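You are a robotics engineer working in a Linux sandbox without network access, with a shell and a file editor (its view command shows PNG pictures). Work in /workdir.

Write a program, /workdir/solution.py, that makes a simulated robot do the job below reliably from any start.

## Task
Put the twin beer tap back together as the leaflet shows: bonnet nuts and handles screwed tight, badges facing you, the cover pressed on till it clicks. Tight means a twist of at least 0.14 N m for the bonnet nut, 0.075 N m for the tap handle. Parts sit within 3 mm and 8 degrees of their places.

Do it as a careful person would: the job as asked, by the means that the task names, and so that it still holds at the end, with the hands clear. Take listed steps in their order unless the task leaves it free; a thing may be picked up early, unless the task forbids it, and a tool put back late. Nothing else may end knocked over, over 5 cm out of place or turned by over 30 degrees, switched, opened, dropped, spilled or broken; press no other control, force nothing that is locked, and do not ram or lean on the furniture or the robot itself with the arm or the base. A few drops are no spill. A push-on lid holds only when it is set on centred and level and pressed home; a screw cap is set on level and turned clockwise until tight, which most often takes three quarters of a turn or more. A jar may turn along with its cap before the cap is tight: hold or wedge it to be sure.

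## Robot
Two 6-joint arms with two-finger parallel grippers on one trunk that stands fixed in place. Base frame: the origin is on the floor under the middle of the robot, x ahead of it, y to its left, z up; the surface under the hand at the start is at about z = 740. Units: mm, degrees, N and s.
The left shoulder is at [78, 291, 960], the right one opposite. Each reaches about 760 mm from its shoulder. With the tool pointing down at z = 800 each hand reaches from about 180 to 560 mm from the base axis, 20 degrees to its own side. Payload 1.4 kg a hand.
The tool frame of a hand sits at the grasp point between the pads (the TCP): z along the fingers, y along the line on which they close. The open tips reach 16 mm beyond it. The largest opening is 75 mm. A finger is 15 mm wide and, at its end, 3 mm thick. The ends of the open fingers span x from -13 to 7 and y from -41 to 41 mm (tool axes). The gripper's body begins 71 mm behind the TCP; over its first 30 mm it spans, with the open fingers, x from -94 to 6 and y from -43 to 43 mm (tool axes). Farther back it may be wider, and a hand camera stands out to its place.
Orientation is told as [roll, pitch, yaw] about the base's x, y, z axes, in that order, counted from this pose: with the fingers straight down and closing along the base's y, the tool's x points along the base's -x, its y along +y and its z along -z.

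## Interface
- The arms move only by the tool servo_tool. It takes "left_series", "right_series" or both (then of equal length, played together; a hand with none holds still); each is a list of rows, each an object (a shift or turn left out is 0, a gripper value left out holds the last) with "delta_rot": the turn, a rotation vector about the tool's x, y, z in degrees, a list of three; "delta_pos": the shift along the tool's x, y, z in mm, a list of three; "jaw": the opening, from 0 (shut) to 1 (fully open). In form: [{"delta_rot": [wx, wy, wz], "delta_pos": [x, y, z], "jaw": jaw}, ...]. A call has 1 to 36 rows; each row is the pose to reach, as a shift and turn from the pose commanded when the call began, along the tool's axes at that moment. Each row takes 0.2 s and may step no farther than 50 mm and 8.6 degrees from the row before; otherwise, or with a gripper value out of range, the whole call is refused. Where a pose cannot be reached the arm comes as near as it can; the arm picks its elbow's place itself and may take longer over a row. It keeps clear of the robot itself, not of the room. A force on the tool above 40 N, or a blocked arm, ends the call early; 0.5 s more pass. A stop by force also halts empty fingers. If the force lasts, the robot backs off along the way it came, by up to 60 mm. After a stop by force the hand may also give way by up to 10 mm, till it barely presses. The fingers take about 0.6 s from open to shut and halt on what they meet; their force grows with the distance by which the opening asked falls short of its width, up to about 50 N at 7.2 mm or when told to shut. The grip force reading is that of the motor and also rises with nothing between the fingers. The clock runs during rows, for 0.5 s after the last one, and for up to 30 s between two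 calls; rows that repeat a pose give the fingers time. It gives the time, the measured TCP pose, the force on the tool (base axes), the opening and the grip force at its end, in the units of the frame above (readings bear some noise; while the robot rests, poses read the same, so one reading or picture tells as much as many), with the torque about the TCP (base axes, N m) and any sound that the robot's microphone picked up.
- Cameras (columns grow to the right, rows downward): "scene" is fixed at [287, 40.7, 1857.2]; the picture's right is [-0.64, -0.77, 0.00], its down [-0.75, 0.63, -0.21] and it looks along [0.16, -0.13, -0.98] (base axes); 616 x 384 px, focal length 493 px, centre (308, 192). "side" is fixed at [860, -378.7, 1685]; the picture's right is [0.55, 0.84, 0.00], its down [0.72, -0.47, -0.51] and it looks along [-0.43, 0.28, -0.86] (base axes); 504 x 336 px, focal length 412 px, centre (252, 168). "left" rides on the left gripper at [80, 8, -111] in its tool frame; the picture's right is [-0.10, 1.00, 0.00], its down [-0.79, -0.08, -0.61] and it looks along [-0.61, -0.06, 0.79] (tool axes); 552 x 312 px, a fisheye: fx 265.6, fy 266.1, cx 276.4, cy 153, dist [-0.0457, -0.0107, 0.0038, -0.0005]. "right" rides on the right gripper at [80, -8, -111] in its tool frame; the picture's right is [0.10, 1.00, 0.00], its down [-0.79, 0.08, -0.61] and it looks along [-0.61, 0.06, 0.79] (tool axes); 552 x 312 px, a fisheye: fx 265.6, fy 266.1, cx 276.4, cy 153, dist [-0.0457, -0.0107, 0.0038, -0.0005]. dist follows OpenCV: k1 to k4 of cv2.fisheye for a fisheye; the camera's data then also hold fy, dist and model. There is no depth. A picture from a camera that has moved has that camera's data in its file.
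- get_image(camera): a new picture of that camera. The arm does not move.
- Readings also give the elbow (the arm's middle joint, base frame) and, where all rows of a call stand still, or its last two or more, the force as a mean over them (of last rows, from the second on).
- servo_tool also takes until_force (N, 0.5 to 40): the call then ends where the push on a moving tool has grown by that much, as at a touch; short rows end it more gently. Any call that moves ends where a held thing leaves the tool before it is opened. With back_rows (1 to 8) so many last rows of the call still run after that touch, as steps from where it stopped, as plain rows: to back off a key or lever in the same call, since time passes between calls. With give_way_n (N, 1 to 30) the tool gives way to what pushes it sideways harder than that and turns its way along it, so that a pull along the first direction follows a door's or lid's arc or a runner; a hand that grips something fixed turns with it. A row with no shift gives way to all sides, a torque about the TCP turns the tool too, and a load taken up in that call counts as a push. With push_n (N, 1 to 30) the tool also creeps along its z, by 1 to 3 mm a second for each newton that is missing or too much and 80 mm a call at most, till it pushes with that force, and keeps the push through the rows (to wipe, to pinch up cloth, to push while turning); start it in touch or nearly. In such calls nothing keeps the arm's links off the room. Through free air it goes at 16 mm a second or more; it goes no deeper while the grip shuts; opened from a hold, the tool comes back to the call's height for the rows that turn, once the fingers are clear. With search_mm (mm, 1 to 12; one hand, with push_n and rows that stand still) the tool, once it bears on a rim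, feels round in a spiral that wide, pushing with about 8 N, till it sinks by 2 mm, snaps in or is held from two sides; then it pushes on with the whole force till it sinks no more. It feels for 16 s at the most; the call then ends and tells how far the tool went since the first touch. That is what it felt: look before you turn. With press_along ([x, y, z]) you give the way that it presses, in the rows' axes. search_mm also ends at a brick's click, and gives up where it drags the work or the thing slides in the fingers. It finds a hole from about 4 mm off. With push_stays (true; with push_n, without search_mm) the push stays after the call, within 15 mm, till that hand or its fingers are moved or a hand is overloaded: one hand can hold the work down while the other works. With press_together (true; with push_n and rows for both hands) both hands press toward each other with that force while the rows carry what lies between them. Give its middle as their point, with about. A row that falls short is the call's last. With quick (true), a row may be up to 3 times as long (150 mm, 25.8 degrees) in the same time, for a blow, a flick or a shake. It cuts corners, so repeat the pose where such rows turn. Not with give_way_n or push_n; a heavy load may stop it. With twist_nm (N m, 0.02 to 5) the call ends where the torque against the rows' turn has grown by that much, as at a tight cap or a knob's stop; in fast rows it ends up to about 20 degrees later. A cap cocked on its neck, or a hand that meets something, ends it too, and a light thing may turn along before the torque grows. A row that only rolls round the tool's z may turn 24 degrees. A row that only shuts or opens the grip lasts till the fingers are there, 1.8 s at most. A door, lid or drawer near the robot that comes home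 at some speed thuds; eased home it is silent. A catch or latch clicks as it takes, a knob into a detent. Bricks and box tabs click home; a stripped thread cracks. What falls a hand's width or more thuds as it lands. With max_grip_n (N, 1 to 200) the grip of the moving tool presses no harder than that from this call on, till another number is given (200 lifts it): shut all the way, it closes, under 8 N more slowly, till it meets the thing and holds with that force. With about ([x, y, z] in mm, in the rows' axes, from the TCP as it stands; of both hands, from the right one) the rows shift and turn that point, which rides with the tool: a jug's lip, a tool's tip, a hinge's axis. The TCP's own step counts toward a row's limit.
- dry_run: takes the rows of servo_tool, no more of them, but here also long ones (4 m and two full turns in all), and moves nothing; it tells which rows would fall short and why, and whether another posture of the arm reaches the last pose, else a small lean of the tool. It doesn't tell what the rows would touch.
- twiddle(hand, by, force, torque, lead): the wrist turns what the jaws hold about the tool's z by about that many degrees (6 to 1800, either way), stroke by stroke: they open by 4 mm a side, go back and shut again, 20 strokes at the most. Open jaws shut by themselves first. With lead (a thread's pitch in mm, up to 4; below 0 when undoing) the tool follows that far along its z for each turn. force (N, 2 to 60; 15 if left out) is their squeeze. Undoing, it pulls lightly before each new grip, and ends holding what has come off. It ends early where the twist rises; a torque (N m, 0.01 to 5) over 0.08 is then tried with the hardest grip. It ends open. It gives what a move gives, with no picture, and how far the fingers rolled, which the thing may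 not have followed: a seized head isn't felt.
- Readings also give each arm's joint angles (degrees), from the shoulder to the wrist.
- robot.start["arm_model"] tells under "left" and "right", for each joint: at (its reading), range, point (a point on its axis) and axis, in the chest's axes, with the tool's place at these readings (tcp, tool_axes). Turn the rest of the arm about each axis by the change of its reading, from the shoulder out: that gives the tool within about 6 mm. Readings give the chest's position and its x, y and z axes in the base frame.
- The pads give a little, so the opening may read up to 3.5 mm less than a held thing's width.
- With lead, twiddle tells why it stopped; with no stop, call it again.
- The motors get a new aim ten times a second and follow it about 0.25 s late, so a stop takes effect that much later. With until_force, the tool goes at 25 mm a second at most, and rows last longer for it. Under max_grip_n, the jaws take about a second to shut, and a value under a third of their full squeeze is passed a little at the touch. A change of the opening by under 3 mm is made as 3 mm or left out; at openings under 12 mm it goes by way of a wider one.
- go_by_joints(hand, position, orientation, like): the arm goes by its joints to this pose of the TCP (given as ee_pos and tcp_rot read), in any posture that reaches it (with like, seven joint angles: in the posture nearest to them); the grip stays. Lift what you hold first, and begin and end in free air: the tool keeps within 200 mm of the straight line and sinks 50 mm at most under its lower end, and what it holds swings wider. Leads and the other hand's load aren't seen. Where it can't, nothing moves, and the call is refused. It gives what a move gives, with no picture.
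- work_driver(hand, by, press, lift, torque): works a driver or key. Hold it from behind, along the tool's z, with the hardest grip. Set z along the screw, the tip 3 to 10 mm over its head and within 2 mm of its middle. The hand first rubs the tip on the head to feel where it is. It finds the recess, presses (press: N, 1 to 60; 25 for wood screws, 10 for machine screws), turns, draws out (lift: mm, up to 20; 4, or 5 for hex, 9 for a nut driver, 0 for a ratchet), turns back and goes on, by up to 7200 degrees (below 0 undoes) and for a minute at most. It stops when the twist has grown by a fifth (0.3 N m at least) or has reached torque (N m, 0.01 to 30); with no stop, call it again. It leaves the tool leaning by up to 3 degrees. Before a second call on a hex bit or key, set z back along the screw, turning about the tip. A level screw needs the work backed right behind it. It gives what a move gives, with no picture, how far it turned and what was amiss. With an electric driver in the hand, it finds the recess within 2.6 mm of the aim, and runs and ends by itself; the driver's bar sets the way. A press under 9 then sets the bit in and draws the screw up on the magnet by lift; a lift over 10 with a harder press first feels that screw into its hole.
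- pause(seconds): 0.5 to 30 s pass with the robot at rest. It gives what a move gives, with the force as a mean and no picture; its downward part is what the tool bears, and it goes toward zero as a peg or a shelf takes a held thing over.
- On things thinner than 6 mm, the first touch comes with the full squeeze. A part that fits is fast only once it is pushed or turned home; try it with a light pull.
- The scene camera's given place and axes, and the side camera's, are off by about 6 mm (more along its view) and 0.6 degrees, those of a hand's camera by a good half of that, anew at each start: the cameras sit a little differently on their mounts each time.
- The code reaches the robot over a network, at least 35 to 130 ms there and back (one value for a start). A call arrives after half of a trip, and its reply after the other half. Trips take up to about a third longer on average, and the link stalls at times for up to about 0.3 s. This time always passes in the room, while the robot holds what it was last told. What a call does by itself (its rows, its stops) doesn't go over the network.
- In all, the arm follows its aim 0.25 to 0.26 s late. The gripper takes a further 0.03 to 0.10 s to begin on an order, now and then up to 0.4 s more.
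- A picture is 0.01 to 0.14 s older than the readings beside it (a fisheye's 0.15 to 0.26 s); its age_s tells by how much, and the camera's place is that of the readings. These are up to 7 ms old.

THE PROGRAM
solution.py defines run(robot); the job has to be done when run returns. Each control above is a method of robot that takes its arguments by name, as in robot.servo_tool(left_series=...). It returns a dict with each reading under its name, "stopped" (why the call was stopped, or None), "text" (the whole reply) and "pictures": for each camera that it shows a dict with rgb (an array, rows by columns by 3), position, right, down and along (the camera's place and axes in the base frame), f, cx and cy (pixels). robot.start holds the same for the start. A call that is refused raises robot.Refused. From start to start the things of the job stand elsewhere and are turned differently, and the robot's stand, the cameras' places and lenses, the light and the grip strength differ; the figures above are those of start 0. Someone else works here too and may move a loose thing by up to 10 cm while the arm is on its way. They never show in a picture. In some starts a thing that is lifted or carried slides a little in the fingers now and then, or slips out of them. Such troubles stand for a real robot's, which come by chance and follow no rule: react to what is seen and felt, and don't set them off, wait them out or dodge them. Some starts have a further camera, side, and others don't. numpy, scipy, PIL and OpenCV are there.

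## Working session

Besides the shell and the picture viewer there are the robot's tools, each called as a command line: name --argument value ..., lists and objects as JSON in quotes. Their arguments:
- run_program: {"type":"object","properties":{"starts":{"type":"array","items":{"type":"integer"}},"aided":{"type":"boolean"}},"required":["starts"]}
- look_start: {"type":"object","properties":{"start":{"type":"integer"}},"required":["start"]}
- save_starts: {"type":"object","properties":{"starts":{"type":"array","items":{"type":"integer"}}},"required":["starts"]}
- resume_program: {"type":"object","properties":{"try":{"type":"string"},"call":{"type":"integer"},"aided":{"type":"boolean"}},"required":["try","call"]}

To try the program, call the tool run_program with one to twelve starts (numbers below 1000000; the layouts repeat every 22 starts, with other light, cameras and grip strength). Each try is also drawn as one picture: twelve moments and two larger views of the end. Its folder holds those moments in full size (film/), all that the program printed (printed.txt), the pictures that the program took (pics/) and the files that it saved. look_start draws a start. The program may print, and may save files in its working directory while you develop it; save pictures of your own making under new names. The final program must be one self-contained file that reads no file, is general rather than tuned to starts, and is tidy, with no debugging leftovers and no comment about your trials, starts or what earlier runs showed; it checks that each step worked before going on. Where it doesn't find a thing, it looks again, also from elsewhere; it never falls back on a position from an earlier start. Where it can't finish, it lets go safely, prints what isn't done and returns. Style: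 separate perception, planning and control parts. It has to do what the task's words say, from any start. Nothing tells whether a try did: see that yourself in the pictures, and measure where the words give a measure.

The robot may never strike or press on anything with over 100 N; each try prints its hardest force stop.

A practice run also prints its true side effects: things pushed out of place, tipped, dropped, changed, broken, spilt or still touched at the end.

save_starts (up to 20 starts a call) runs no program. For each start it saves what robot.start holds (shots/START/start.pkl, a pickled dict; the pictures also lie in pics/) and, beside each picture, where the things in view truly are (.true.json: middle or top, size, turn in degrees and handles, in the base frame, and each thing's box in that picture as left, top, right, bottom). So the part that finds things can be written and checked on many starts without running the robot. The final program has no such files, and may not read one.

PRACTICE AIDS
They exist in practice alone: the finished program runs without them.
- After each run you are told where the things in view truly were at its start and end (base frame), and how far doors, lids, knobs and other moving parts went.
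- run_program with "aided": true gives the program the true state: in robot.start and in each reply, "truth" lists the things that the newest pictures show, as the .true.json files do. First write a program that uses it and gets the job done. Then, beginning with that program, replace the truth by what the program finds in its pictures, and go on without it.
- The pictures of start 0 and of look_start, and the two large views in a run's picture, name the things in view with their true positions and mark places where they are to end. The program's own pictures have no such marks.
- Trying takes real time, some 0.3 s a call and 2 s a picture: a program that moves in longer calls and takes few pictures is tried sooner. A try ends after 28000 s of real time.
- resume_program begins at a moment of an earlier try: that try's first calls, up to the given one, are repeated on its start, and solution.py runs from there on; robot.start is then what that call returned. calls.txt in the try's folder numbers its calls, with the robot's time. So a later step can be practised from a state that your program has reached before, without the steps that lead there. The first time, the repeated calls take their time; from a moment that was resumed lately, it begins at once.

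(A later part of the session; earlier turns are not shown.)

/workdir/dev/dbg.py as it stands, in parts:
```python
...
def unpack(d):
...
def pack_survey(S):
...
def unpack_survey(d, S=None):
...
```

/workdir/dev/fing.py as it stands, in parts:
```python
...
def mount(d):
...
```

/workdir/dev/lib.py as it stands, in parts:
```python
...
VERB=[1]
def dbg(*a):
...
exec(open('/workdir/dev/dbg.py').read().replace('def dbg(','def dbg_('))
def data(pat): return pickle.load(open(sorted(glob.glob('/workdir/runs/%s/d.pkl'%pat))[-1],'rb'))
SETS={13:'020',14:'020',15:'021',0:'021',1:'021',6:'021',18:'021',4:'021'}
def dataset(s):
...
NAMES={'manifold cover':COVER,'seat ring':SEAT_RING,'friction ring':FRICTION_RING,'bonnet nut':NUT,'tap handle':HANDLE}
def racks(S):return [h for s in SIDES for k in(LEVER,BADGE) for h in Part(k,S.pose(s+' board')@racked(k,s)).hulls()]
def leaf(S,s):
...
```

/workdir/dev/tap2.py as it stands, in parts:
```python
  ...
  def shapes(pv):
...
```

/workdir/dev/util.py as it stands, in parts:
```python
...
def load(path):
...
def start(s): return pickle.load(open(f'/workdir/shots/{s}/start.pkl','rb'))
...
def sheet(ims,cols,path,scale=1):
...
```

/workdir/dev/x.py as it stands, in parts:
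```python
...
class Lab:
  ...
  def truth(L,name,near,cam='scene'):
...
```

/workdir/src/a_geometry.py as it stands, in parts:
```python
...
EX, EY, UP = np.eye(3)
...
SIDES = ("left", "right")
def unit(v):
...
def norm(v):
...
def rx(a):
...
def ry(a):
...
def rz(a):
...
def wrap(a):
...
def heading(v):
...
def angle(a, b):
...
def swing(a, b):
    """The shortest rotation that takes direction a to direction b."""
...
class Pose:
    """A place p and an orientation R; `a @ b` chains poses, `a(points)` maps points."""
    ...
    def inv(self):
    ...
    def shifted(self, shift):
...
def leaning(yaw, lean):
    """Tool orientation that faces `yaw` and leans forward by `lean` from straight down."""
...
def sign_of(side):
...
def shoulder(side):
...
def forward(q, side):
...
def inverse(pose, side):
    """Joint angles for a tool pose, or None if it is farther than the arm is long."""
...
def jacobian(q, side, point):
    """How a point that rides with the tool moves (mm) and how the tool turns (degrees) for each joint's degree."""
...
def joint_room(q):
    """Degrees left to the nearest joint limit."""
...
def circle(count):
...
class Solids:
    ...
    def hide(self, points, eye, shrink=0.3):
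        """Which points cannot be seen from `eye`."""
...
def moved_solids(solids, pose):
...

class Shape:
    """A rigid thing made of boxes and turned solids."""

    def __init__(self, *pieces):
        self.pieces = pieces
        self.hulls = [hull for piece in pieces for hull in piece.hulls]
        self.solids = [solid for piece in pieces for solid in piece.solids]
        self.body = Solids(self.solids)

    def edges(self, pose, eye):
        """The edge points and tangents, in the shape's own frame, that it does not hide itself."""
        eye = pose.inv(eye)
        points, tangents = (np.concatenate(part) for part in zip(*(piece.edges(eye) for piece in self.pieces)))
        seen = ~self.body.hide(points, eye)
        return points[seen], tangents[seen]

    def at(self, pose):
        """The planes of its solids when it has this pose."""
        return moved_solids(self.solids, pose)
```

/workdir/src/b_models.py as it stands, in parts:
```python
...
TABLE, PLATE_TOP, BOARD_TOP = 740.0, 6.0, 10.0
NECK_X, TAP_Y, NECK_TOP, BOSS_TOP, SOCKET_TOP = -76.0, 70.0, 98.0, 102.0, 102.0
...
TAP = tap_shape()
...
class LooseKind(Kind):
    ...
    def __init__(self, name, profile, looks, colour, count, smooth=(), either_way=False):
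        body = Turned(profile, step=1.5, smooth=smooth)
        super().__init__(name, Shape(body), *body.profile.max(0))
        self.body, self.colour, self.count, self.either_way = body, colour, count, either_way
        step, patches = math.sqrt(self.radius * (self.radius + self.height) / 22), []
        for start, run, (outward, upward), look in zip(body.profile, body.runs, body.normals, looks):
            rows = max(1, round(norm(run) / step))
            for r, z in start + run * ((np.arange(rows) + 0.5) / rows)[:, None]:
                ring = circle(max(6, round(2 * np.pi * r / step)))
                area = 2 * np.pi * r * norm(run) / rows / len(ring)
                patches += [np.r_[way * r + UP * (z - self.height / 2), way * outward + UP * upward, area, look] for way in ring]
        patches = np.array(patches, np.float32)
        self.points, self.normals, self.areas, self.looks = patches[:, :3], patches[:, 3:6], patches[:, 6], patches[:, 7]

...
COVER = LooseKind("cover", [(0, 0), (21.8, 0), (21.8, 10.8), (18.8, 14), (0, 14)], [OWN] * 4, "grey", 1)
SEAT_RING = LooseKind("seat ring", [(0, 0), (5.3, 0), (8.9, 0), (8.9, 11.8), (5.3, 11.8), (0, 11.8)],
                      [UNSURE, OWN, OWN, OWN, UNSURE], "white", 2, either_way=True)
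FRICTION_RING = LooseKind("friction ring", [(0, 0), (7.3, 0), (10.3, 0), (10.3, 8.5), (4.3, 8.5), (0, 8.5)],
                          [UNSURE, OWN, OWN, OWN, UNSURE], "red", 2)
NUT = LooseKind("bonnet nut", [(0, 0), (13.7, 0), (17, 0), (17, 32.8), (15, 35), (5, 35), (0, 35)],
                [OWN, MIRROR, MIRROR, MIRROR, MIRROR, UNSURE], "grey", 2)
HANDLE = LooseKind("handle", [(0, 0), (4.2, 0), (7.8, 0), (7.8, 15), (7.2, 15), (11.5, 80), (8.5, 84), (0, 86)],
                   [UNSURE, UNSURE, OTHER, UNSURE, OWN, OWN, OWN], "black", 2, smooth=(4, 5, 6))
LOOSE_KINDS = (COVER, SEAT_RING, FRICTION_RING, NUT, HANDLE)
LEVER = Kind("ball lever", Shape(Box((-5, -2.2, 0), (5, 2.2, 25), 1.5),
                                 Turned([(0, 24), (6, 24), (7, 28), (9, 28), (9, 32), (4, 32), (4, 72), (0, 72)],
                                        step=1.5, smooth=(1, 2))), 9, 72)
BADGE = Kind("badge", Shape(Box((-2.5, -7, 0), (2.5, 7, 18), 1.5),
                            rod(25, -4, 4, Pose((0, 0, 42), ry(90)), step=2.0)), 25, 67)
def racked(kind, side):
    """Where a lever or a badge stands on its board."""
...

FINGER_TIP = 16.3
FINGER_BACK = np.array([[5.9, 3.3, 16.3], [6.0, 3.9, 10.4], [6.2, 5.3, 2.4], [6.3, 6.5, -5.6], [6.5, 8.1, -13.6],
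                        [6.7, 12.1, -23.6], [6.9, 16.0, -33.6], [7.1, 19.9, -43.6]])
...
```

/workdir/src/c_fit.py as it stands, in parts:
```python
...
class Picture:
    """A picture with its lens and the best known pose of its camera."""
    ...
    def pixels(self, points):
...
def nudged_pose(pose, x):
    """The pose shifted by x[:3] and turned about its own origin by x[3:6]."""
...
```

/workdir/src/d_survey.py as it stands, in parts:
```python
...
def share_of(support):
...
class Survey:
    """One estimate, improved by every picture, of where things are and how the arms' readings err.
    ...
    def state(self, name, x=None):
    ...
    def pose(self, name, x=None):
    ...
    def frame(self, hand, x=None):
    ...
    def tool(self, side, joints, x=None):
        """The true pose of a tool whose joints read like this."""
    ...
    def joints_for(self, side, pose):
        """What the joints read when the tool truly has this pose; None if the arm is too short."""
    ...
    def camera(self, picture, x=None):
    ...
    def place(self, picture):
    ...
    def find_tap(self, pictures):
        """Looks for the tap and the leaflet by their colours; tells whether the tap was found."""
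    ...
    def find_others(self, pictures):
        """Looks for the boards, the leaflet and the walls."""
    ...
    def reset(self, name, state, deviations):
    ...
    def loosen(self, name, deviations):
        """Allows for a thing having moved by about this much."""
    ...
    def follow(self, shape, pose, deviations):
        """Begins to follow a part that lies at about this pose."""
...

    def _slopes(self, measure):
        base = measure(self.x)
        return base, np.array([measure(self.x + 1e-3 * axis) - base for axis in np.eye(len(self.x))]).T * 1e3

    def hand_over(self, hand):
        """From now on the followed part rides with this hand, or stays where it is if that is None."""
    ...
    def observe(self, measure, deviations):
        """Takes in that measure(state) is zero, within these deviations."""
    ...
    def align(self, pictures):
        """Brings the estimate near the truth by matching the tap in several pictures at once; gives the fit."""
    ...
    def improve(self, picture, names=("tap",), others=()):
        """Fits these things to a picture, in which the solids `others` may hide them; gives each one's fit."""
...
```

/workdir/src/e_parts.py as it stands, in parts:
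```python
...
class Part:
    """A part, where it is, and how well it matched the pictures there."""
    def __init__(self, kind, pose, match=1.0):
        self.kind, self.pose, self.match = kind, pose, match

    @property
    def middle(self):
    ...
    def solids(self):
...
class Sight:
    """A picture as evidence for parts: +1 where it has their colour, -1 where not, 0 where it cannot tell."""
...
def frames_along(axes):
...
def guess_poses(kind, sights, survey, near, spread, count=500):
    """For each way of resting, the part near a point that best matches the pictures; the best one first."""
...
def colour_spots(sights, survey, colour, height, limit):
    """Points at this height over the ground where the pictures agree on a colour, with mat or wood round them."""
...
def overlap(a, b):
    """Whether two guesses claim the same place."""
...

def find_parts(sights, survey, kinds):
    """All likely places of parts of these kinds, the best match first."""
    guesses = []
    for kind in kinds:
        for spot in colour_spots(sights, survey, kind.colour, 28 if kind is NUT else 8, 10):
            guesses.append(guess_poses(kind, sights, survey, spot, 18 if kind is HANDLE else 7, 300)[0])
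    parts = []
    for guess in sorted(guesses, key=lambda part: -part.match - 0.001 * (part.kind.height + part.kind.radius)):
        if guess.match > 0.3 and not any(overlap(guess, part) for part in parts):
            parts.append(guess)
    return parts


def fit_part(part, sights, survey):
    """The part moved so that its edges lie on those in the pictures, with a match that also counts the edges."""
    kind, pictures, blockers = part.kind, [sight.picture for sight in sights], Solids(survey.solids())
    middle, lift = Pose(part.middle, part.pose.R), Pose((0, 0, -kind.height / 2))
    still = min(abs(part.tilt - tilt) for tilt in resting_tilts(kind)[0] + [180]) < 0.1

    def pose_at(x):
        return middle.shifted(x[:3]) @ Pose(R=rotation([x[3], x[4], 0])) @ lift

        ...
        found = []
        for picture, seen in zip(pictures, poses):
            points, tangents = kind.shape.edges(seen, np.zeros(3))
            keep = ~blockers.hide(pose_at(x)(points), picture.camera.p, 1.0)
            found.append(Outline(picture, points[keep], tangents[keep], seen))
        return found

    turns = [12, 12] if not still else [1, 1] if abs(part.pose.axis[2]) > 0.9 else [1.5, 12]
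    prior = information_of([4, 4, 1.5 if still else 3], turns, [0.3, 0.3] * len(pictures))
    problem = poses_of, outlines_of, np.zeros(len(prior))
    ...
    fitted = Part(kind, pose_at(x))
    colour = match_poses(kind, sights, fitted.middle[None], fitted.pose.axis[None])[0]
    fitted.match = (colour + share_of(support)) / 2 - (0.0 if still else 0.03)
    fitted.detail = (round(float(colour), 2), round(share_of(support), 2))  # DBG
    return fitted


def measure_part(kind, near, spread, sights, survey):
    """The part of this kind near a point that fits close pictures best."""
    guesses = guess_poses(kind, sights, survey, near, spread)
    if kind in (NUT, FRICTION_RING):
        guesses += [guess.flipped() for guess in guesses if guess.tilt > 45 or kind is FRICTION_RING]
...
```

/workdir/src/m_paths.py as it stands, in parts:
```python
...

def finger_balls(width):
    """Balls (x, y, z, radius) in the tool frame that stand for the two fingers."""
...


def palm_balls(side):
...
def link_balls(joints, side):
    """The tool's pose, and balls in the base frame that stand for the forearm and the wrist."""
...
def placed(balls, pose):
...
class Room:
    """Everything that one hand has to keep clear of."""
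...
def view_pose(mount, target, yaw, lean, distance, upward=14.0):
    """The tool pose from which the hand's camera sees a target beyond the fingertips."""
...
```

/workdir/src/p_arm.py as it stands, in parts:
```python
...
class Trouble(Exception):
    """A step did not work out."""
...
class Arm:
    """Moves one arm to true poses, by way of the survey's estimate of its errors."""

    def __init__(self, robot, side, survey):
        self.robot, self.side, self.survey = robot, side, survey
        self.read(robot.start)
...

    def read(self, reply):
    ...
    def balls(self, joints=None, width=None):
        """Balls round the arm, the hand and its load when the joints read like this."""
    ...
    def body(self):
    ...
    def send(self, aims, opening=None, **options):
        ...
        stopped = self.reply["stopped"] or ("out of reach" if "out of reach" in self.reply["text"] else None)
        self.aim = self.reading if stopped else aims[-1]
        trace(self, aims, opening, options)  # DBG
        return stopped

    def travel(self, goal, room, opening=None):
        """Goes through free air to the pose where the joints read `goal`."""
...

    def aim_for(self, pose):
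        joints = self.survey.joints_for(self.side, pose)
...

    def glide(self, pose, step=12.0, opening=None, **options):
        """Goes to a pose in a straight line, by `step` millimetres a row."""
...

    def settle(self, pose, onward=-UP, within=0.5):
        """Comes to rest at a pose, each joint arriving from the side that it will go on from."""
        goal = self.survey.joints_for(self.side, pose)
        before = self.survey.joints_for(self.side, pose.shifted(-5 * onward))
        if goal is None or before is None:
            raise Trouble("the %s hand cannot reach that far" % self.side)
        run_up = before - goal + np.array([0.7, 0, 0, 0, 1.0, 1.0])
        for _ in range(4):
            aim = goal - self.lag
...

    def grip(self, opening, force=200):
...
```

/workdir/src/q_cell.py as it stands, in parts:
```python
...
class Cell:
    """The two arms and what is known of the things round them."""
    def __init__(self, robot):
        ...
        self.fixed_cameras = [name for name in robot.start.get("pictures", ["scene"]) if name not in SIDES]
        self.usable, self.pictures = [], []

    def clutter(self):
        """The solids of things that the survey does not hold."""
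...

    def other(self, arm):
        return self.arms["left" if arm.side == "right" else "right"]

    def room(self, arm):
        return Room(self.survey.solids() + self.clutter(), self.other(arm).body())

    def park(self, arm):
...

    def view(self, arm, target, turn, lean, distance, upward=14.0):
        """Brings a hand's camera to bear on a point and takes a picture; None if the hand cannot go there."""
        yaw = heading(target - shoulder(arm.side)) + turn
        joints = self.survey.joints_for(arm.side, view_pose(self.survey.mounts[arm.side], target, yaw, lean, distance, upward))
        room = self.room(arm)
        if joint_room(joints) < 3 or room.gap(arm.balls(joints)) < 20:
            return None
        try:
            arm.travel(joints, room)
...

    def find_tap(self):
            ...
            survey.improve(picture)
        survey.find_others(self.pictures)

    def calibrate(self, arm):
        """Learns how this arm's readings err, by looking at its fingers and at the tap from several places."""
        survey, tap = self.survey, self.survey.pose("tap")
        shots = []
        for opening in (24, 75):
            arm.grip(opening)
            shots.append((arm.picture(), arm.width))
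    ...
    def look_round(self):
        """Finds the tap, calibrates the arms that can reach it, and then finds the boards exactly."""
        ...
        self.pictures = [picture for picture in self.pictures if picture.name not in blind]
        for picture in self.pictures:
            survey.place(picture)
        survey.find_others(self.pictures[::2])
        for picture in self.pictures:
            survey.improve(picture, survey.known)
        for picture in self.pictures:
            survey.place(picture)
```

```bash
cd /workdir && cat > src/n_grasps.py <<'E'


# ----------------------------------------------------------------------------
# Planning: grasps
# ----------------------------------------------------------------------------

TIP_PINCH, DEEP_PINCH = np.array([1.5, 0.0, 11.8]), np.array([-1.0, 0.0, 8.0])


class Grasp:
    """The tool's pose in a part's frame, the width that the fingers meet, and how much worse than the best it is."""

    def __init__(self, height, R, width, cost=0.0, pinch=TIP_PINCH):
        self.pose, self.width, self.cost = Pose((0, 0, height), R) @ Pose(-pinch), width, cost


def grasps_of(kind):
    leans = np.arange(-130.0, 131, 10)
    if kind is HANDLE:
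        return [Grasp(height, leaning(0, lean), width, cost)
                for height, width, cost in ((11, 16, 0.0), (32, 17.5, 0.6), (50, 20, 0.9)) for lean in leans if abs(lean) > 45]
    if kind is LEVER:
        return [Grasp(52, leaning(spin, lean), 8, lean / 60, DEEP_PINCH) for spin in range(0, 180, 10) for lean in range(0, 71, 10)]
    if kind is BADGE:
        rims = [Grasp(42, rx(roll) @ leaning(0, lean), 50, abs(roll) / 60 + abs(lean) / 90, DEEP_PINCH)
                for roll in range(-60, 61, 10) for lean in range(-10, 91, 10)]
        faces = [Grasp(42, rx(roll) @ leaning(spin, 0), 8, 0.3 + abs(roll) / 120, DEEP_PINCH + [0, 0, 6])
                 for roll in range(-90, 91, 10) for spin in (90, -90)]
        return rims + faces
    height, pinch = {COVER: (9.3, TIP_PINCH), SEAT_RING: (11, TIP_PINCH), FRICTION_RING: (8.3, TIP_PINCH), NUT: (21, DEEP_PINCH)}[kind]
    return [Grasp(height, leaning(0, lean), 2 * kind.radius, abs(lean) / 60, pinch) for lean in leans]


def symmetries_of(kind):
    """The changes of a part's pose that leave it as it is."""
    spins = [Pose(R=rz(spin)) for spin in range(0, 360, 360 if kind is BADGE else 180 if kind is LEVER else 10)]
    return spins + [Pose((0, 0, kind.height), rx(180)) @ spin for spin in spins if kind.either_way]


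GRASPS = {kind: grasps_of(kind) for kind in LOOSE_KINDS + (LEVER, BADGE)}
HAND_CORNERS = np.array([(86, 0, -119), (-85, 45, -80), (-85, -45, -80), (0, 50, -75), (0, -50, -75), (44, 0, -200)])


class Hold:
    """A hand at a part: the tool's pose, the way out from there, the opening on that way, and how awkward it all is."""

    def __init__(self, side, grasp, tool, way, opening, cost):
        self.side, self.grasp, self.tool, self.way, self.opening, self.cost = side, grasp, tool, way, opening, cost


class Reach:
    """Rates the poses of one hand in a room."""

    def __init__(self, survey, side, room):
        self.survey, self.side, self.room, self.palm = survey, side, room, palm_balls(side)

    def posture(self, tool):
        """How awkward the arm is with the tool like this, leaving the fingers aside; infinite if it cannot be."""
        joints = self.survey.joints_for(self.side, tool)
        if joint_room(joints) < 4:
            return np.inf
        gap = self.room.gap(np.concatenate([placed(self.palm, tool), link_balls(joints, self.side)[1]]))
        if gap < 6:
            return np.inf
        return 5 / joint_room(joints) + 6 / gap + ((joints[4] - 90) / 70) ** 2 + (joints[5] / 130) ** 2

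    def finger_gap(self, tool, width):
        return self.room.gap(placed(finger_balls(width), tool))

    def hold(self, grasp, tool, rise, slanting):
        """The best way in and out for this grasp; `slanting` also allows the one along the fingers."""
        cost = self.posture(tool)
        ways = [UP * rise] + [rise * unit(0.4 * UP - tool.axis)] * slanting
        for extra, way in zip((0.0, 1.0), ways if cost < np.inf else ()):
            line = [tool.shifted(way * share) for share in (0, 0.15, 0.35, 0.6, 1)]
            for slack, price in ((16, 0.0), (8, 1.0)):
                if all(self.finger_gap(pose, grasp.width + slack) > 0.8 for pose in line):
                    worst = max(cost, self.posture(line[-1]), self.posture(line[-2]))
                    if worst < np.inf:
                        return Hold(self.side, grasp, tool, way, grasp.width + slack - 2, worst + extra + price)
        return None

    def holds(self, part, rise, slanting=False, grasps=None):
        """For each grasp that works on this part, its best Hold."""
        frames, found = [part.pose @ symmetry for symmetry in symmetries_of(part.kind)], {}
        places, turns = np.array([frame.p for frame in frames]), np.array([frame.R for frame in frames])
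        for grasp in GRASPS[part.kind] if grasps is None else grasps:
            corners = places[:, None] + grasp.pose(HAND_CORNERS) @ turns.transpose(0, 2, 1)
            wrist = np.linalg.norm(corners[:, -1] - shoulder(self.side), axis=1)
            likely = np.flatnonzero((corners[..., 2].min(1) > TABLE + 22) & (wrist < 600))
            rated = sorted((self.posture(frames[k] @ grasp.pose), k) for k in likely)
            options = (self.hold(grasp, frames[k] @ grasp.pose, rise, slanting) for cost, k in rated if cost < np.inf)
            options = list(itertools.islice(filter(None, options), 4))
            if options:
                found[grasp] = min(options, key=lambda hold: hold.cost)
        return found


def cheapest_pair(picks, places, fitting=True):
    """The cost of the best grasp that works at both ends, with its two Holds."""
    pairs = [(picks[grasp].cost + places[grasp].cost + grasp.cost * fitting, picks[grasp], places[grasp])
             for grasp in picks if grasp in places]
    return min(pairs, key=lambda pair: pair[0], default=(np.inf, None, None))
E
python - <<'E'
p='/workdir/src/m_paths.py';s=open(p).read()
s=s.replace('def finger_balls(width):','@lru_cache(maxsize=64)\ndef finger_balls(width):')
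open(p,'w').write(s)
p='/workdir/src/a_geometry.py';s=open(p).read()
s=s.replace('''class Shape:
''','''class Fixed:
    """A shape as a piece of a larger one."""

    def __init__(self, shape, pose):
        self.shape, self.pose = shape, pose
        self.hulls, self.solids = [pose(hull) for hull in shape.hulls], moved_solids(shape.solids, pose)

    def edges(self, eye):
        points, tangents = self.shape.edges(self.pose, eye)
        return self.pose(points), tangents @ self.pose.R.T


class Shape:
''')
open(p,'w').write(s)
p='/workdir/src/b_models.py';s=open(p).read()
s=s.replace('''FINGER_TIP = 16.3
''','''SEAT_HEIGHTS = {COVER: 94.0, SEAT_RING: 93.5, LEVER: 81.5, FRICTION_RING: 113.5, NUT: 88.5, HANDLE: 135.0, BADGE: 90.0}
ENTRY_HEIGHTS = {COVER: BOSS_TOP, SEAT_RING: NECK_TOP, LEVER: 105.5, FRICTION_RING: 153.5, NUT: 153.5, HANDLE: 153.5,
                 BADGE: SOCKET_TOP}


def seat_of(kind, side):
    """Where a part belongs, in the tap's frame."""
    y = 0.0 if kind is COVER else TAP_Y * sign_of(side)
    return Pose((0.0 if kind in (COVER, BADGE) else NECK_X, y, SEAT_HEIGHTS[kind]))


FINGER_TIP = 16.3
''')
open(p,'w').write(s)
E
cat > dev/t16.py <<'E'
from lib import *
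# direct-plan feasibility on all saved starts from truth
VERB[0]=0
import pickle
def scene(s):
    S=Survey();S.covariance*=0;T=truth(s)
    f='/workdir/dev/taps.pkl';taps=pickle.load(open(f,'rb')) if os.path.exists(f) else {}
    if s not in taps:
        S2=Survey();d=start(s);pics=[Picture(n,d['pictures'][n]) for n in d['pictures'] if n not in SIDES]
        S2.find_tap(pics)
        for p in pics:S2.align([p]);S2.improve(p)
        S2.find_others(pics);taps=pickle.load(open(f,'rb')) if os.path.exists(f) else {};taps[s]=(S2.state('tap'),S2.furniture);pickle.dump(taps,open(f,'wb'))
    S.reset('tap',taps[s][0],[0]*3);S.furniture=taps[s][1];tap=S.pose('tap')
    for t in T:
        if t['name']=='parts board':S.reset(('left' if tap.inv(t['centre'])[1]>0 else 'right')+' board',[*t['centre'][:2],wrap(t['yaw']+90)],[0]*3)
    parts=[]
    for t in T:
        k=NAMES.get(t['name'])
        if k:
            ax=rz(t['yaw']+AX)@ry(t['tilt']%180)@UP;R=frames_along(ax[None])[0];parts.append(Part(k,Pose(np.array(t['centre'])-ax*k.height/2+[0,0,.3],R)))
    parts+=[Part(k,S.pose(sd+' board')@racked(k,sd)) for sd in SIDES for k in(LEVER,BADGE) if sd+' board' in S.known]
    return S,parts
AX=0
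if __name__=='__main__':
  for s in (0,1,6,13,14,18):
    D,S=dataset(s);leaf(S,s)
    for t,s0,pics in D['parts']:
        k=NAMES.get(t['name'])
        if k and pics and t['tilt']>30:
            pics=[unpack(p) for p in pics[:2]];f=measure_part(k,t['c'],18 if k is HANDLE else 7,[Sight(p,S,racks(S)) for p in pics],S)
            print(s,k.name,t['yaw'],round(heading(f.pose.axis)),round(wrap(heading(f.pose.axis)-t['yaw'])))
E
cd dev; python t16.py
```

```text
0 handle 47.0 105 58
0 handle 179.0 -1 180
0 seat ring 3.0 90 87
1 handle 96.0 -168 96
1 handle -73.0 106 179
6 handle 98.0 -81 -179
6 bonnet nut -8.0 83 91
13 bonnet nut 65.0 155 90
13 handle 69.0 -111 -180
14 seat ring -150.0 87 -123
14 bonnet nut 10.0 100 90
14 handle 82.0 -28 -110
14 handle -10.0 89 99
18 friction ring -169.0 100 -91
18 handle 108.0 -170 82
```

```bash
cd /workdir/dev && python - <<'E'
s=open('t16.py').read()
s=s[:s.index("AX=0")].replace("t['yaw']+AX","np.random.uniform(0,360)")+'''
ORDER=(COVER,SEAT_RING,LEVER,FRICTION_RING,NUT,HANDLE,BADGE)
if __name__=='__main__':
  for s in map(int,sys.argv[1:]):
    np.random.seed(s);S,parts=scene(s);t0=time.time();out=[];tap=S.pose('tap')
    for k in ORDER:
        for side in SIDES[:1 if k is COVER else 2]:
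            mine=[p for p in parts if p.kind is k]
            if not mine:out.append(k.name[:4]+' none');continue
            p=max(mine,key=lambda p:tap.inv(p.middle)[1]*sign_of(side));parts.remove(p)
            room=Room(S.solids()+[x for q in parts for x in q.solids()]);goal=Part(k,tap@seat_of(k,side));best=[];n=''
            for hand in SIDES:
                R=Reach(S,hand,room);a=R.holds(p,45,k in LOOSE_KINDS);b=R.holds(goal,ENTRY_HEIGHTS[k]-SEAT_HEIGHTS[k]+15);best.append(cheapest_pair(a,b));n+=' %d/%d'%(len(a),len(b))
            c,a,b=min(best,key=lambda v:v[0])
            out.append('%s %s'%(k.name[:4],'%.1f%s%d'%(c,a.side[0],angle(b.tool.axis,-UP)) if a else 'NO(%s t%d)'%(n,p.tilt)))
            S.shapes['tap']=Shape(*S.shapes['tap'].pieces,Fixed(k.shape,seat_of(k,side)))
    print(s,'%.0fs'%(time.time()-t0),' | '.join(out),flush=True)
'''
open('t16.py','w').write(s)
E
(python t16.py 0 1 2 3 4 5 6 7 8 9 > /tmp/a 2>&1 & sleep 3; python t16.py 10 11 12 13 14 15 16 17 18 19 > /tmp/b 2>&1; wait; cat /tmp/a /tmp/b)
```

```text
Traceback (most recent call last):
  File "/workdir/dev/t16.py", line 33, in <module>
    room=Room(S.solids()+[x for q in parts for x in q.solids()]);goal=Part(k,tap@seat_of(k,side));best=[];n=''
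              ~~~~~~~~^^
  File "/workdir/src/d_survey.py", line 159, in solids
    return found + [solid for solids in self.furniture.values() for solid in solids]
                                        ^^^^^^^^^^^^^^^^^^^^^
AttributeError: 'numpy.float64' object has no attribute 'values'
Traceback (most recent call last):
  File "/workdir/dev/t16.py", line 33, in <module>
    room=Room(S.solids()+[x for q in parts for x in q.solids()]);goal=Part(k,tap@seat_of(k,side));best=[];n=''
              ~~~~~~~~^^
  File "/workdir/src/d_survey.py", line 159, in solids
    return found + [solid for solids in self.furniture.values() for solid in solids]
                                        ^^^^^^^^^^^^^^^^^^^^^
AttributeError: 'numpy.float64' object has no attribute 'values'
```

```bash
cd /workdir/dev && sed -i "s#/workdir/dev/taps.pkl#/workdir/dev/taps2.pkl#" t16.py; (python t16.py 0 1 2 3 4 5 6 7 8 9 > /tmp/a 2>&1 & sleep 3; python t16.py 10 11 12 13 14 15 16 17 18 19 > /tmp/b 2>&1; wait; cat /tmp/a /tmp/b)
```

```text
0 5s cove 1.2r30 | seat 1.4l40 | seat 4.0r50 | ball 0.8l30 | ball 0.8r20 | fric NO( 0/15 0/12 t0) | fric 0.9r20 | bonn 1.2r40 | bonn 0.9r20 | hand 2.1l60 | hand 0.7r80 | badg 1.7l35 | badg 1.2r22
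1 7s cove 1.2r30 | seat 1.0r30 | seat 0.6r10 | ball 0.7l20 | ball 0.7r10 | fric NO( 0/17 0/14 t0) | fric 2.2r30 | bonn 0.9l10 | bonn 0.9r10 | hand 1.5r90 | hand 1.9r50 | badg 1.2l22 | badg 1.2r22
2 6s cove 1.1l30 | seat 0.7l10 | seat 0.6r10 | ball 0.8l20 | ball 0.7r10 | fric 0.8l10 | fric 1.1l30 | bonn 0.8l10 | bonn 0.8r10 | hand 1.8l50 | hand 1.8r50 | badg 1.3l22 | badg 1.2r22
3 6s cove 1.0l30 | seat 1.3l30 | seat 0.7r10 | ball 0.7l20 | ball 0.7r10 | fric 0.8l20 | fric NO( 0/12 0/18 t0) | bonn 0.9l20 | bonn 1.4r40 | hand 0.5l70 | hand 0.7r70 | badg 1.2l22 | badg 1.2r22
4 3s cove 0.6l10 | seat 0.7l0 | seat 0.8l20 | ball 0.6l0 | ball none | fric 1.7l20 | fric 0.8l10 | bonn 0.6l0 | bonn 1.0l20 | hand NO( 0/24 0/6 t88) | hand 0.8r99 | badg 1.1l10 | badg none
5 4s cove 1.6l40 | seat 0.8r20 | seat NO( 0/9 0/22 t0) | ball 1.0r20 | ball none | fric 1.7l70 | fric 1.0r30 | bonn 0.9r20 | bonn 0.6r10 | hand 1.8l50 | hand 1.8r50 | badg 1.3r22 | badg none
6 4s cove 1.4r40 | seat 1.0l30 | seat 0.7r20 | ball 1.0l30 | ball 0.8r20 | fric 1.1l30 | fric 1.0r20 | bonn 1.4r40 | bonn 2.7r40 | hand 2.6l60 | hand 3.1r50 | badg 2.1l48 | badg 1.6r31
7 5s cove 1.5r30 | seat 0.7r20 | seat 0.6r10 | ball 1.1l40 | ball 0.7r20 | fric NO( 0/9 0/16 t0) | fric 1.1r20 | bonn 1.2l40 | bonn 2.5r50 | hand 4.4l50 | hand 0.6r70 | badg 1.5r27 | badg 1.2r22
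8 6s cove 1.2r20 | seat 1.3l40 | seat 0.8r10 | ball 0.8l20 | ball 0.6r10 | fric 1.2l30 | fric 0.8r10 | bonn 0.8r20 | bonn 1.6r20 | hand 0.5l70 | hand 1.8r80 | badg 1.5l35 | badg 1.1r14
9 6s cove 1.2r30 | seat 0.7l20 | seat 0.7r20 | ball 0.7l20 | ball 0.8r20 | fric 0.8l20 | fric 1.2r30 | bonn 0.9l20 | bonn 1.1r30 | hand 0.7l70 | hand 0.7r70 | badg 1.3l27 | badg 1.3r27
10 5s cove 1.2l30 | seat NO( 0/23 0/9 t90) | seat 1.0l30 | ball 0.9l30 | ball 0.8r30 | fric 0.9l20 | fric 1.2r40 | bonn 1.0l20 | bonn 1.0r30 | hand 0.9l80 | hand 0.9l80 | badg 1.6l31 | badg 1.7r35
11 7s cove 0.9r20 | seat 0.7r20 | seat 0.7r10 | ball 0.8l20 | ball 0.7r10 | fric 1.9r50 | fric 0.9r20 | bonn 1.7l30 | bonn 1.5r10 | hand 1.5l50 | hand 1.8r60 | badg 1.3l22 | badg 1.1r14
12 5s cove 1.1r20 | seat 1.9l50 | seat 2.9r80 | ball 1.0l40 | ball 0.7r20 | fric 1.0r20 | fric 0.8r20 | bonn 1.3l40 | bonn 1.3r30 | hand 0.5l80 | hand NO( 0/17 10/26 t87) | badg 1.5r27 | badg 1.2r22
13 5s cove 1.0r20 | seat 1.2r10 | seat 0.9r30 | ball 1.2l40 | ball 0.7r20 | fric 0.8r20 | fric 0.8r10 | bonn 2.1l80 | bonn 1.1r30 | hand 2.4l50 | hand 1.0r60 | badg 1.7r27 | badg 1.2r22
14 5s cove 1.5r10 | seat 3.7l50 | seat 0.6r10 | ball 0.9l30 | ball 0.6r10 | fric 1.0l30 | fric 0.8r10 | bonn 2.5l70 | bonn 0.8r10 | hand 0.7l70 | hand 1.5r50 | badg 1.3r22 | badg 1.1r14
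15 5s cove 1.1l30 | seat 0.9l20 | seat 0.9r20 | ball 0.7l20 | ball 1.0r30 | fric 1.7l40 | fric 1.7l50 | bonn 1.0l20 | bonn 0.9r20 | hand NO( 0/26 0/20 t87) | hand 1.8r80 | badg 1.3l27 | badg 1.6r31
16 5s cove 0.8r20 | seat 0.7l10 | seat 1.3r40 | ball 0.7l20 | ball none | fric 0.8l20 | fric 0.7r10 | bonn 1.4l40 | bonn 0.6r10 | hand 0.8l70 | hand 1.1r70 | badg 1.2l27 | badg none
17 5s cove 1.3l40 | seat 1.4l40 | seat 1.1r20 | ball 0.7l20 | ball 0.8r20 | fric 1.2l40 | fric 1.2r30 | bonn 2.0l70 | bonn 0.8r20 | hand 2.0l80 | hand 1.6r50 | badg 1.5l27 | badg 1.3r27
18 5s cove 0.8r10 | seat 0.7r20 | seat 2.2l50 | ball 0.9l30 | ball 0.7r10 | fric NO( 0/12 0/18 t90) | fric NO( 0/5 0/15 t0) | bonn 1.5r40 | bonn 0.8r10 | hand 1.0l70 | hand 4.7r90 | badg 1.6l35 | badg 1.2r14
19 5s cove 1.4r30 | seat 2.5r50 | seat 0.8r20 | ball 0.9l30 | ball 0.8r20 | fric 1.4l30 | fric 0.8r20 | bonn 1.1l30 | bonn 1.5r40 | hand 0.7l70 | hand 0.8r80 | badg 1.9l41 | badg 1.2r22
```

```bash
cd /workdir && python - <<'E'
p='src/e_parts.py';s=open(p).read()
s=s.replace("[4, 4, 1.5 if still else 3]","[4, 4, 0.4 if still else 3]")
s=s.replace('''    fitted.match = (colour + share_of(support)) / 2 - (0.0 if still else 0.03)
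''','''    fitted.match, fitted.still = (colour + share_of(support)) / 2 - (0.0 if still else 0.03), still
''')
s=s.replace('''        self.kind, self.pose, self.match = kind, pose, match
''','''        self.kind, self.pose, self.match, self.still = kind, pose, match, True
''')
a=s.index('def find_parts');b=s.index('def fit_part')
s=s[:a]+'''def find_parts(sights, survey, kinds, limit=10):
    """Likely places of parts of these kinds. One that overlaps a better guess is trusted less."""
    guesses = []
    for kind in kinds:
        for spot in colour_spots(sights, survey, kind.colour, 28 if kind is NUT else 8, limit):
            guesses.append(guess_poses(kind, sights, survey, spot, kind.spread, 300)[0])
    parts = []
    for guess in sorted(guesses, key=lambda part: -part.match - 0.001 * (part.kind.height + part.kind.radius)):
        rivals = [part.kind for part in parts if overlap(guess, part)]
        if guess.match > 0.3 and guess.kind not in rivals:
            guess.match -= 0.1 * bool(rivals)
            parts.append(guess)
    return parts


'''+s[b:]
s=s.replace("def measure_part(kind, near, spread, sights, survey):","def measure_part(kind, near, sights, survey):").replace("guess_poses(kind, sights, survey, near, spread)\n","guess_poses(kind, sights, survey, near, kind.spread)\n")
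open(p,'w').write(s)
p='src/b_models.py';s=open(p).read()
s=s.replace('''        self.body, self.colour, self.count, self.either_way = body, colour, count, either_way
''','''        self.body, self.colour, self.count, self.either_way = body, colour, count, either_way
        self.spread = max(7.0, self.height / 5)
''')
open(p,'w').write(s)

p='src/d_survey.py';s=open(p).read()
s=s.replace('''    def _slopes(self, measure):''','''    def mount(self, shape, pose):
        """Makes a part one with the tap."""
        self.shapes["tap"] = Shape(*self.shapes["tap"].pieces, Fixed(shape, pose))

    def _slopes(self, measure):''')
open(p,'w').write(s)

p='src/p_arm.py';s=open(p).read()
s=s.replace('''    """Moves one arm to true poses, by way of the survey's estimate of its errors."""
''','''    """Moves one arm to true poses, by way of the survey's estimate of its errors."""

    STIFFNESS = np.array([320.0, 320.0, 320.0, 18.0, 17.0, 17.0])
''')
s=s.replace('''        self.aim = self.reading if stopped else aims[-1]
''','''        self.aim, self.lag = (self.reading, np.zeros(6)) if stopped else (aims[-1], self.lag)
''')
a=s.index('    def aim_for');b=s.index('    def glide')
s=s[:a]+'''    def joints_for(self, pose):
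        joints = self.survey.joints_for(self.side, pose)
        if joint_room(joints) < -1:
            raise Trouble("the %s hand cannot reach that far" % self.side)
        return joints

    def aim_for(self, pose, push=None, point=None):
        """What to command so that the tool has this pose and, as its joints give, pushes so at a point."""
        joints = self.joints_for(pose)
        if push is not None:
            levers = jacobian(joints, self.side, pose.inv(point))[:3] * math.degrees(1e-3)
            joints = joints + np.degrees(levers.T @ push / self.STIFFNESS)
        return forward(joints - self.lag, self.side)

'''+s[b:]
s=s.replace('''        goal = self.survey.joints_for(self.side, pose)
        before = self.survey.joints_for(self.side, pose.shifted(-5 * onward))
        if goal is None or before is None:
            raise Trouble("the %s hand cannot reach that far" % self.side)
        run_up = before - goal + np.array([0.7, 0, 0, 0, 1.0, 1.0])
''','''        goal = self.joints_for(pose)
        run_up = self.joints_for(pose.shifted(-5 * onward)) - goal + np.array([0.7, 0, 0, 0, 1.0, 1.0])
''')
s=s.replace('''    def settle(self''','''    def move(self, pose, within=1.5, **options):
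        """Glides to a pose through free air and makes up for what the joints lag behind."""
        for _ in range(3):
            if self.glide(pose, **options):
                raise Trouble("the %s hand met something" % self.side)
            self.lag = self.joints - inverse(self.aim, self.side)
            if norm(self.pose.p - pose.p) < within:
                break

    def settle(self''')
open(p,'w').write(s)

p='src/q_cell.py';s=open(p).read()
a=s.index('    def clutter');b=s.index('    def other')
s=s[:a]+'''    def clutter(self, without=None):
        """The solids of the parts that are not on the tap."""
        return [solid for part in self.parts if part is not without and part.match > 0.55 for solid in part.solids()]

'''+s[b:]
s=s.replace("self.usable, self.pictures = [], []","self.usable, self.pictures, self.parts = [], [], []")
s=s.replace('''    def room(self, arm):
        return Room(self.survey.solids() + self.clutter(), self.other(arm).body())
''','''    def room(self, arm, without=None):
        return Room(self.survey.solids() + self.clutter(without), self.other(arm).body())
''')
s=s.replace('''        survey.find_others(self.pictures)

''','''        survey.find_others(self.pictures)
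        self.stock_boards()

    def stock_boards(self):
        self.parts = [Part(kind, self.survey.pose(side + " board") @ racked(kind, side))
                      for side in SIDES for kind in (LEVER, BADGE) if side + " board" in self.survey.known]

''')
s=s.replace('''        for picture in self.pictures:
            survey.improve(picture, survey.known)
        for picture in self.pictures:
            survey.place(picture)
''','''        for picture in self.pictures:
            survey.improve(picture, survey.known)
        for picture in self.pictures:
            survey.place(picture)
        self.stock_boards()
        self.take_stock(self.pictures, LOOSE_KINDS)

    def sights(self, pictures):
        hulls = [hull for part in self.parts if part.kind not in LOOSE_KINDS for hull in part.hulls()]
        return [Sight(picture, self.survey, hulls) for picture in pictures]

    def take_stock(self, pictures, kinds, limit=10):
        """Adds the likely places of parts of these kinds to the list."""
        for found in find_parts(self.sights(pictures), self.survey, kinds, limit):
            if not any(part.kind is found.kind and overlap(part, found) for part in self.parts):
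                self.parts.append(found)
        dbg("stock", [(p.kind.name[:4], *p.middle.astype(int).tolist(), round(float(p.match), 2)) for p in self.parts])  # DBG

    def close_views(self, part):
        """Pictures of a part from two sides, taken by the nearest hand."""
        arm = min(self.usable, key=lambda arm: norm(part.middle - shoulder(arm.side)))
        self.park(self.other(arm))
        blockers, pictures = self.room(arm, part).solids, []
        for turns in ((-20, -40, 0, -60), (25, 45, 10, 65)):
            for distance, lean, turn in itertools.product((220, 290, 380), (20, 30, 10, 40, 50, 0), turns):
                picture = self.view(arm, part.middle, turn, lean, distance, blockers)
                if picture:
                    self.survey.improve(picture, self.survey.known, self.clutter())
                    pictures.append(picture)
                    break
        return pictures

    def inspect(self, guess):
        """Looks closely at a guess; gives the part as it truly lies, or None, and the pictures."""
        pictures = self.close_views(guess)
        if guess.kind not in LOOSE_KINDS:
            return guess, pictures
        self.parts.remove(guess)
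        if not pictures:
            return None, pictures
        sights = self.sights(pictures)
        part = measure_part(guess.kind, guess.middle, sights, self.survey)
        dbg("inspect", part.kind.name, part.middle, part.tilt, part.match)  # DBG
        if part.match < 0.62:
            return None, pictures
        self.parts = [other for other in self.parts if not overlap(other, part)]
        for k, other in enumerate(self.parts):
            if other.kind in LOOSE_KINDS and norm(other.middle - part.middle) < 70 + other.kind.height / 2:
                self.parts[k] = measure_part(other.kind, other.middle, sights, self.survey)
        self.parts.append(part)
        return part, pictures
''')
s=s.replace('''    def view(self, arm, target, turn, lean, distance, upward=14.0):''','''    def view(self, arm, target, turn, lean, distance, blockers=None):''')
s=s.replace('''        joints = self.survey.joints_for(arm.side, view_pose(self.survey.mounts[arm.side], target, yaw, lean, distance, upward))
        room = self.room(arm)
        if joint_room(joints) < 3 or room.gap(arm.balls(joints)) < 20:
            return None
''','''        tool = view_pose(self.survey.mounts[arm.side], target, yaw, lean, distance)
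        joints = self.survey.joints_for(arm.side, tool)
        if joint_room(joints) < 3 or blockers and blockers.hide([target + 3 * UP], tool(self.survey.mounts[arm.side].p))[0]:
            return None
        room = self.room(arm)
        if room.gap(arm.balls(joints)) < 20:
            return None
''')
open(p,'w').write(s)
E
cat > src/r_carry.py <<'E'


# ----------------------------------------------------------------------------
# Control: taking a part and carrying it
# ----------------------------------------------------------------------------

class Carry:
    """One part on its way, from the grasp to the release."""

    def __init__(self, cell, part, pick):
        self.cell, self.survey, self.arm = cell, cell.survey, cell.arms[pick.side]
        self.part, self.kind, self.pick = part, part.kind, pick
        self.target = self.plan = None

    @property
    def pose(self):
        return self.survey.pose("part")

    def look(self):
        """Takes a picture and fits the part and the fixed things to it; tells how well the part fitted."""
        picture = self.cell.picture(self.arm.side)
        fits = self.survey.improve(picture, self.survey.known + ["part"], self.cell.clutter(self.part))
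        snap(picture, self.survey, fits)  # DBG
        return fits.get("part", 0.0)

    def take(self, pictures):
        """Brings the fingers round the part, checking on the way that it is still there, and lifts it."""
        arm, survey, pick, part = self.arm, self.survey, self.pick, self.part
        frame = pick.tool @ pick.grasp.pose.inv
        if part.kind not in LOOSE_KINDS:
            survey.follow(part.kind.shape, frame, [2, 2, 0.5, 1, 1, 2])
        else:
            survey.follow(part.kind.shape, frame, [3, 3, 0.4, 1, 1, 6] if part.still else [3, 3, 2, 5, 5, 5])
        for picture in pictures:
            survey.improve(picture, ["part"], self.cell.clutter(part))
        self.cell.park(self.cell.other(arm))
        arm.travel(arm.joints_for(pick.tool.shifted(pick.way)), self.cell.room(arm), pick.opening)
        for share in (1.0, 0.4):
            arm.move((self.pose @ pick.grasp.pose).shifted(share * pick.way), within=3)
            if self.look() < 0.4:
                raise Trouble("the %s is no longer where it was" % part.kind.name)
        tool = self.pose @ pick.grasp.pose
        arm.move(tool.shifted(0.1 * pick.way), within=1.0)
        arm.glide(tool, step=3)
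        arm.grip(0)
        dbg("gripped", arm.width, pick.grasp.width)  # DBG
        if not -3.0 < arm.width - pick.grasp.width < 2.5:
            arm.grip(pick.opening)
            arm.glide(tool.shifted(pick.way))
            raise Trouble("the fingers missed the %s" % part.kind.name)
        self.cell.parts.remove(part)
        survey.loosen("part", np.r_[np.abs(tool.R[:, 1]) * 3 + 0.5, [2, 2, 2]])
        survey.hand_over(arm.side)
        ends = np.array([[0, 0, 0], [0, 0, part.kind.height]])
        survey.observe(lambda x: nudged_pose(survey.part_pose, survey.state("part", x))(ends)[:, 1], [0.1, 0.1])
        arm.load = placed(np.array([np.r_[0, 0, z, part.kind.radius + 1] for z in np.linspace(0, part.kind.height, 5)]), survey.held)
        arm.glide(tool.shifted(pick.way))
        self.look()

    def tool_for(self, pose):
        """The pose of the tool that gives the held part this one."""
        held = self.survey.held
        if self.kind not in LOOSE_KINDS:
            return pose @ held.inv
        R = swing(self.plan.tool.R @ held.axis, pose.axis) @ self.plan.tool.R
        return Pose(pose.p - R @ held.p, R)

    def seat(self, rise=0.0, aside=(0, 0)):
        """The place that the part is bound for, or one above or beside it."""
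        return (self.survey.pose("tap") @ self.target).shifted(np.r_[aside, rise])

    @property
    def offset(self):
        """Where the part's foot is, counted from its place."""
        return self.pose.p - self.seat().p

    def bring(self, plan):
        """Carries the part to above the place for which this Hold was planned."""
        self.plan, self.target = plan, self.survey.pose("tap").inv @ plan.tool @ plan.grasp.pose.inv
        self.arm.travel(self.arm.joints_for(self.tool_for(self.seat(plan.way[2]))), self.cell.room(self.arm))
        self.look()

    def aim_at(self, rise, within=0.5):
        """Centres the part this high above its place, looking until the pictures agree."""
        for _ in range(4):
            self.arm.settle(self.tool_for(self.seat(rise)))
            self.look()
            dbg("aim", self.offset, angle(self.pose.axis, UP))  # DBG
            if norm(self.offset[:2]) < within:
                break

    def lower(self, rise, aside=(0, 0), force=4.0):
        """Goes down to this height above the place, or till the part touches; tells whether it did."""
        stopped = self.arm.glide(self.tool_for(self.seat(rise, aside)), step=2, until_force=force)
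        dbg("lower", self.offset, stopped)  # DBG
        return bool(stopped)

    def release(self):
        """Opens the fingers and draws the hand away."""
        arm, tool = self.arm, self.arm.pose
        self.survey.hand_over(None)
        arm.grip(self.plan.opening)
        arm.load = np.zeros((0, 4))
        arm.glide(tool.shifted(self.plan.way))
E
cat >> dev/dbg.py <<'E'
SNAP = [0]
def snap(picture, S, fits, names=('tap', 'part')):
    k = 3; uv = picture.pixels(S.pose('part')((0, 0, 10))); x0, y0 = int(uv[0]) - 55, int(uv[1]) - 60
    M = np.array([[k, 0, -x0 * k + 1], [0, k, -y0 * k + 1]], float)
    im = cv2.warpAffine((255 * (picture.rgb / 255) ** .75).astype(np.uint8), M, (330, 360), flags=cv2.INTER_CUBIC)
    for n, c in zip(names, ((0, 255, 255), (255, 0, 255))):
        pts = S.pose(n)(S.shapes[n].edges(S.pose(n), picture.camera.p)[0])
        for a in picture.pixels(pts) @ M[:, :2].T + M[:, 2]:
            if abs(a).max() < 1e4: cv2.circle(im, tuple(np.round(a).astype(int)), 1 if n == 'part' else 0, c, -1)
    im = np.ascontiguousarray(im[::-1, ::-1]); SNAP[0] += 1
    cv2.putText(im, '%d %s' % (SNAP[0], {n[:1]: round(v, 2) for n, v in fits.items()}), (3, 13), 0, .4, (255, 255, 0), 1, cv2.LINE_AA)
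    cv2.imwrite('s_%03d.png' % SNAP[0], im[..., ::-1]); dbg('snap', SNAP[0], fits)
class Counted:
    def __init__(s, robot, n=0): s._r, s.n, s.start, s.Refused = robot, n, robot.start, robot.Refused
    def __getattr__(s, name):
        def call(**k):
            s.n += 1; return getattr(s._r, name)(**k)
        return call
def all_kinds(): return {k.name: k for k in LOOSE_KINDS + (LEVER, BADGE)}
def checkpoint(C, name, extra=None):
    S = C.survey; n = len(TAP.pieces)
    d = dict(n=C.robot.n, survey=pack_survey(S), parts=[(p.kind.name, p.pose.p, p.pose.R, p.match) for p in C.parts], usable=[a.side for a in C.usable], fixed=C.fixed_cameras,
             mounted=[([k.name for k in all_kinds().values() if k.shape is f.shape][0], f.pose.p, f.pose.R) for f in S.shapes['tap'].pieces[n:]],
             arms={s: (a.aim.p, a.aim.R, a.lag) for s, a in C.arms.items()}, extra=extra)
    pickle.dump(d, open('cp_%s.pkl' % name, 'wb')); dbg('CHECKPOINT', name, d['n']); print('cp', name, d['n'])
def restore(robot, path):
    d = pickle.load(open('/workdir/runs/' + path, 'rb')); C = Cell(Counted(robot, d['n'])); S = unpack_survey(d['survey'], C.survey); K = all_kinds()
    C.parts = [Part(K[n], Pose(p, R), m) for n, p, R, m in d['parts']]; C.usable = [C.arms[s] for s in d['usable']]; C.fixed_cameras = d['fixed']
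    for n, p, R in d['mounted']: S.mount(K[n].shape, Pose(p, R))
    for s, (p, R, lag) in d['arms'].items(): C.arms[s].aim, C.arms[s].lag = Pose(p, R), lag
    C.extra = d['extra']; return C
E
cat > dev/x3.py <<'E'
def run(robot):
    C=Cell(Counted(robot));C.look_round();checkpoint(C,'a')
E
cat > dev/show.py <<'E'
from lib import *
# show.py [run prefix|-] [first] [last] [cols]
a=sys.argv[1:]+['-','1','999','4'][len(sys.argv)-1:]
f=sorted(glob.glob('/workdir/runs/'+('' if a[0]=='-' else a[0])+'*'))[-1]
ims=[np.array(Image.open(n)) for n in sorted(glob.glob(f+'/s_*.png')) if (int(n[-7:-4]) in map(int,a[1].split(',')) if ',' in a[1] else int(a[1])<=int(n[-7:-4])<=int(a[2]))][-12:]
sheet(ims,min(int(a[3]),len(ims)),'/workdir/v/a.png')
E
cat > dev/log.sh <<'E'
#!/bin/bash
# log.sh [run prefix] : log without improve lines
f=$(ls -d /workdir/runs/$1* | tail -1); grep -v -E "^(improve|align|wall|mount|tap |left board|right board|leaflet)" $f/log.txt
E
chmod +x dev/log.sh; dev/build.sh dev/x3.py
```

```text
1924 solution.py
```

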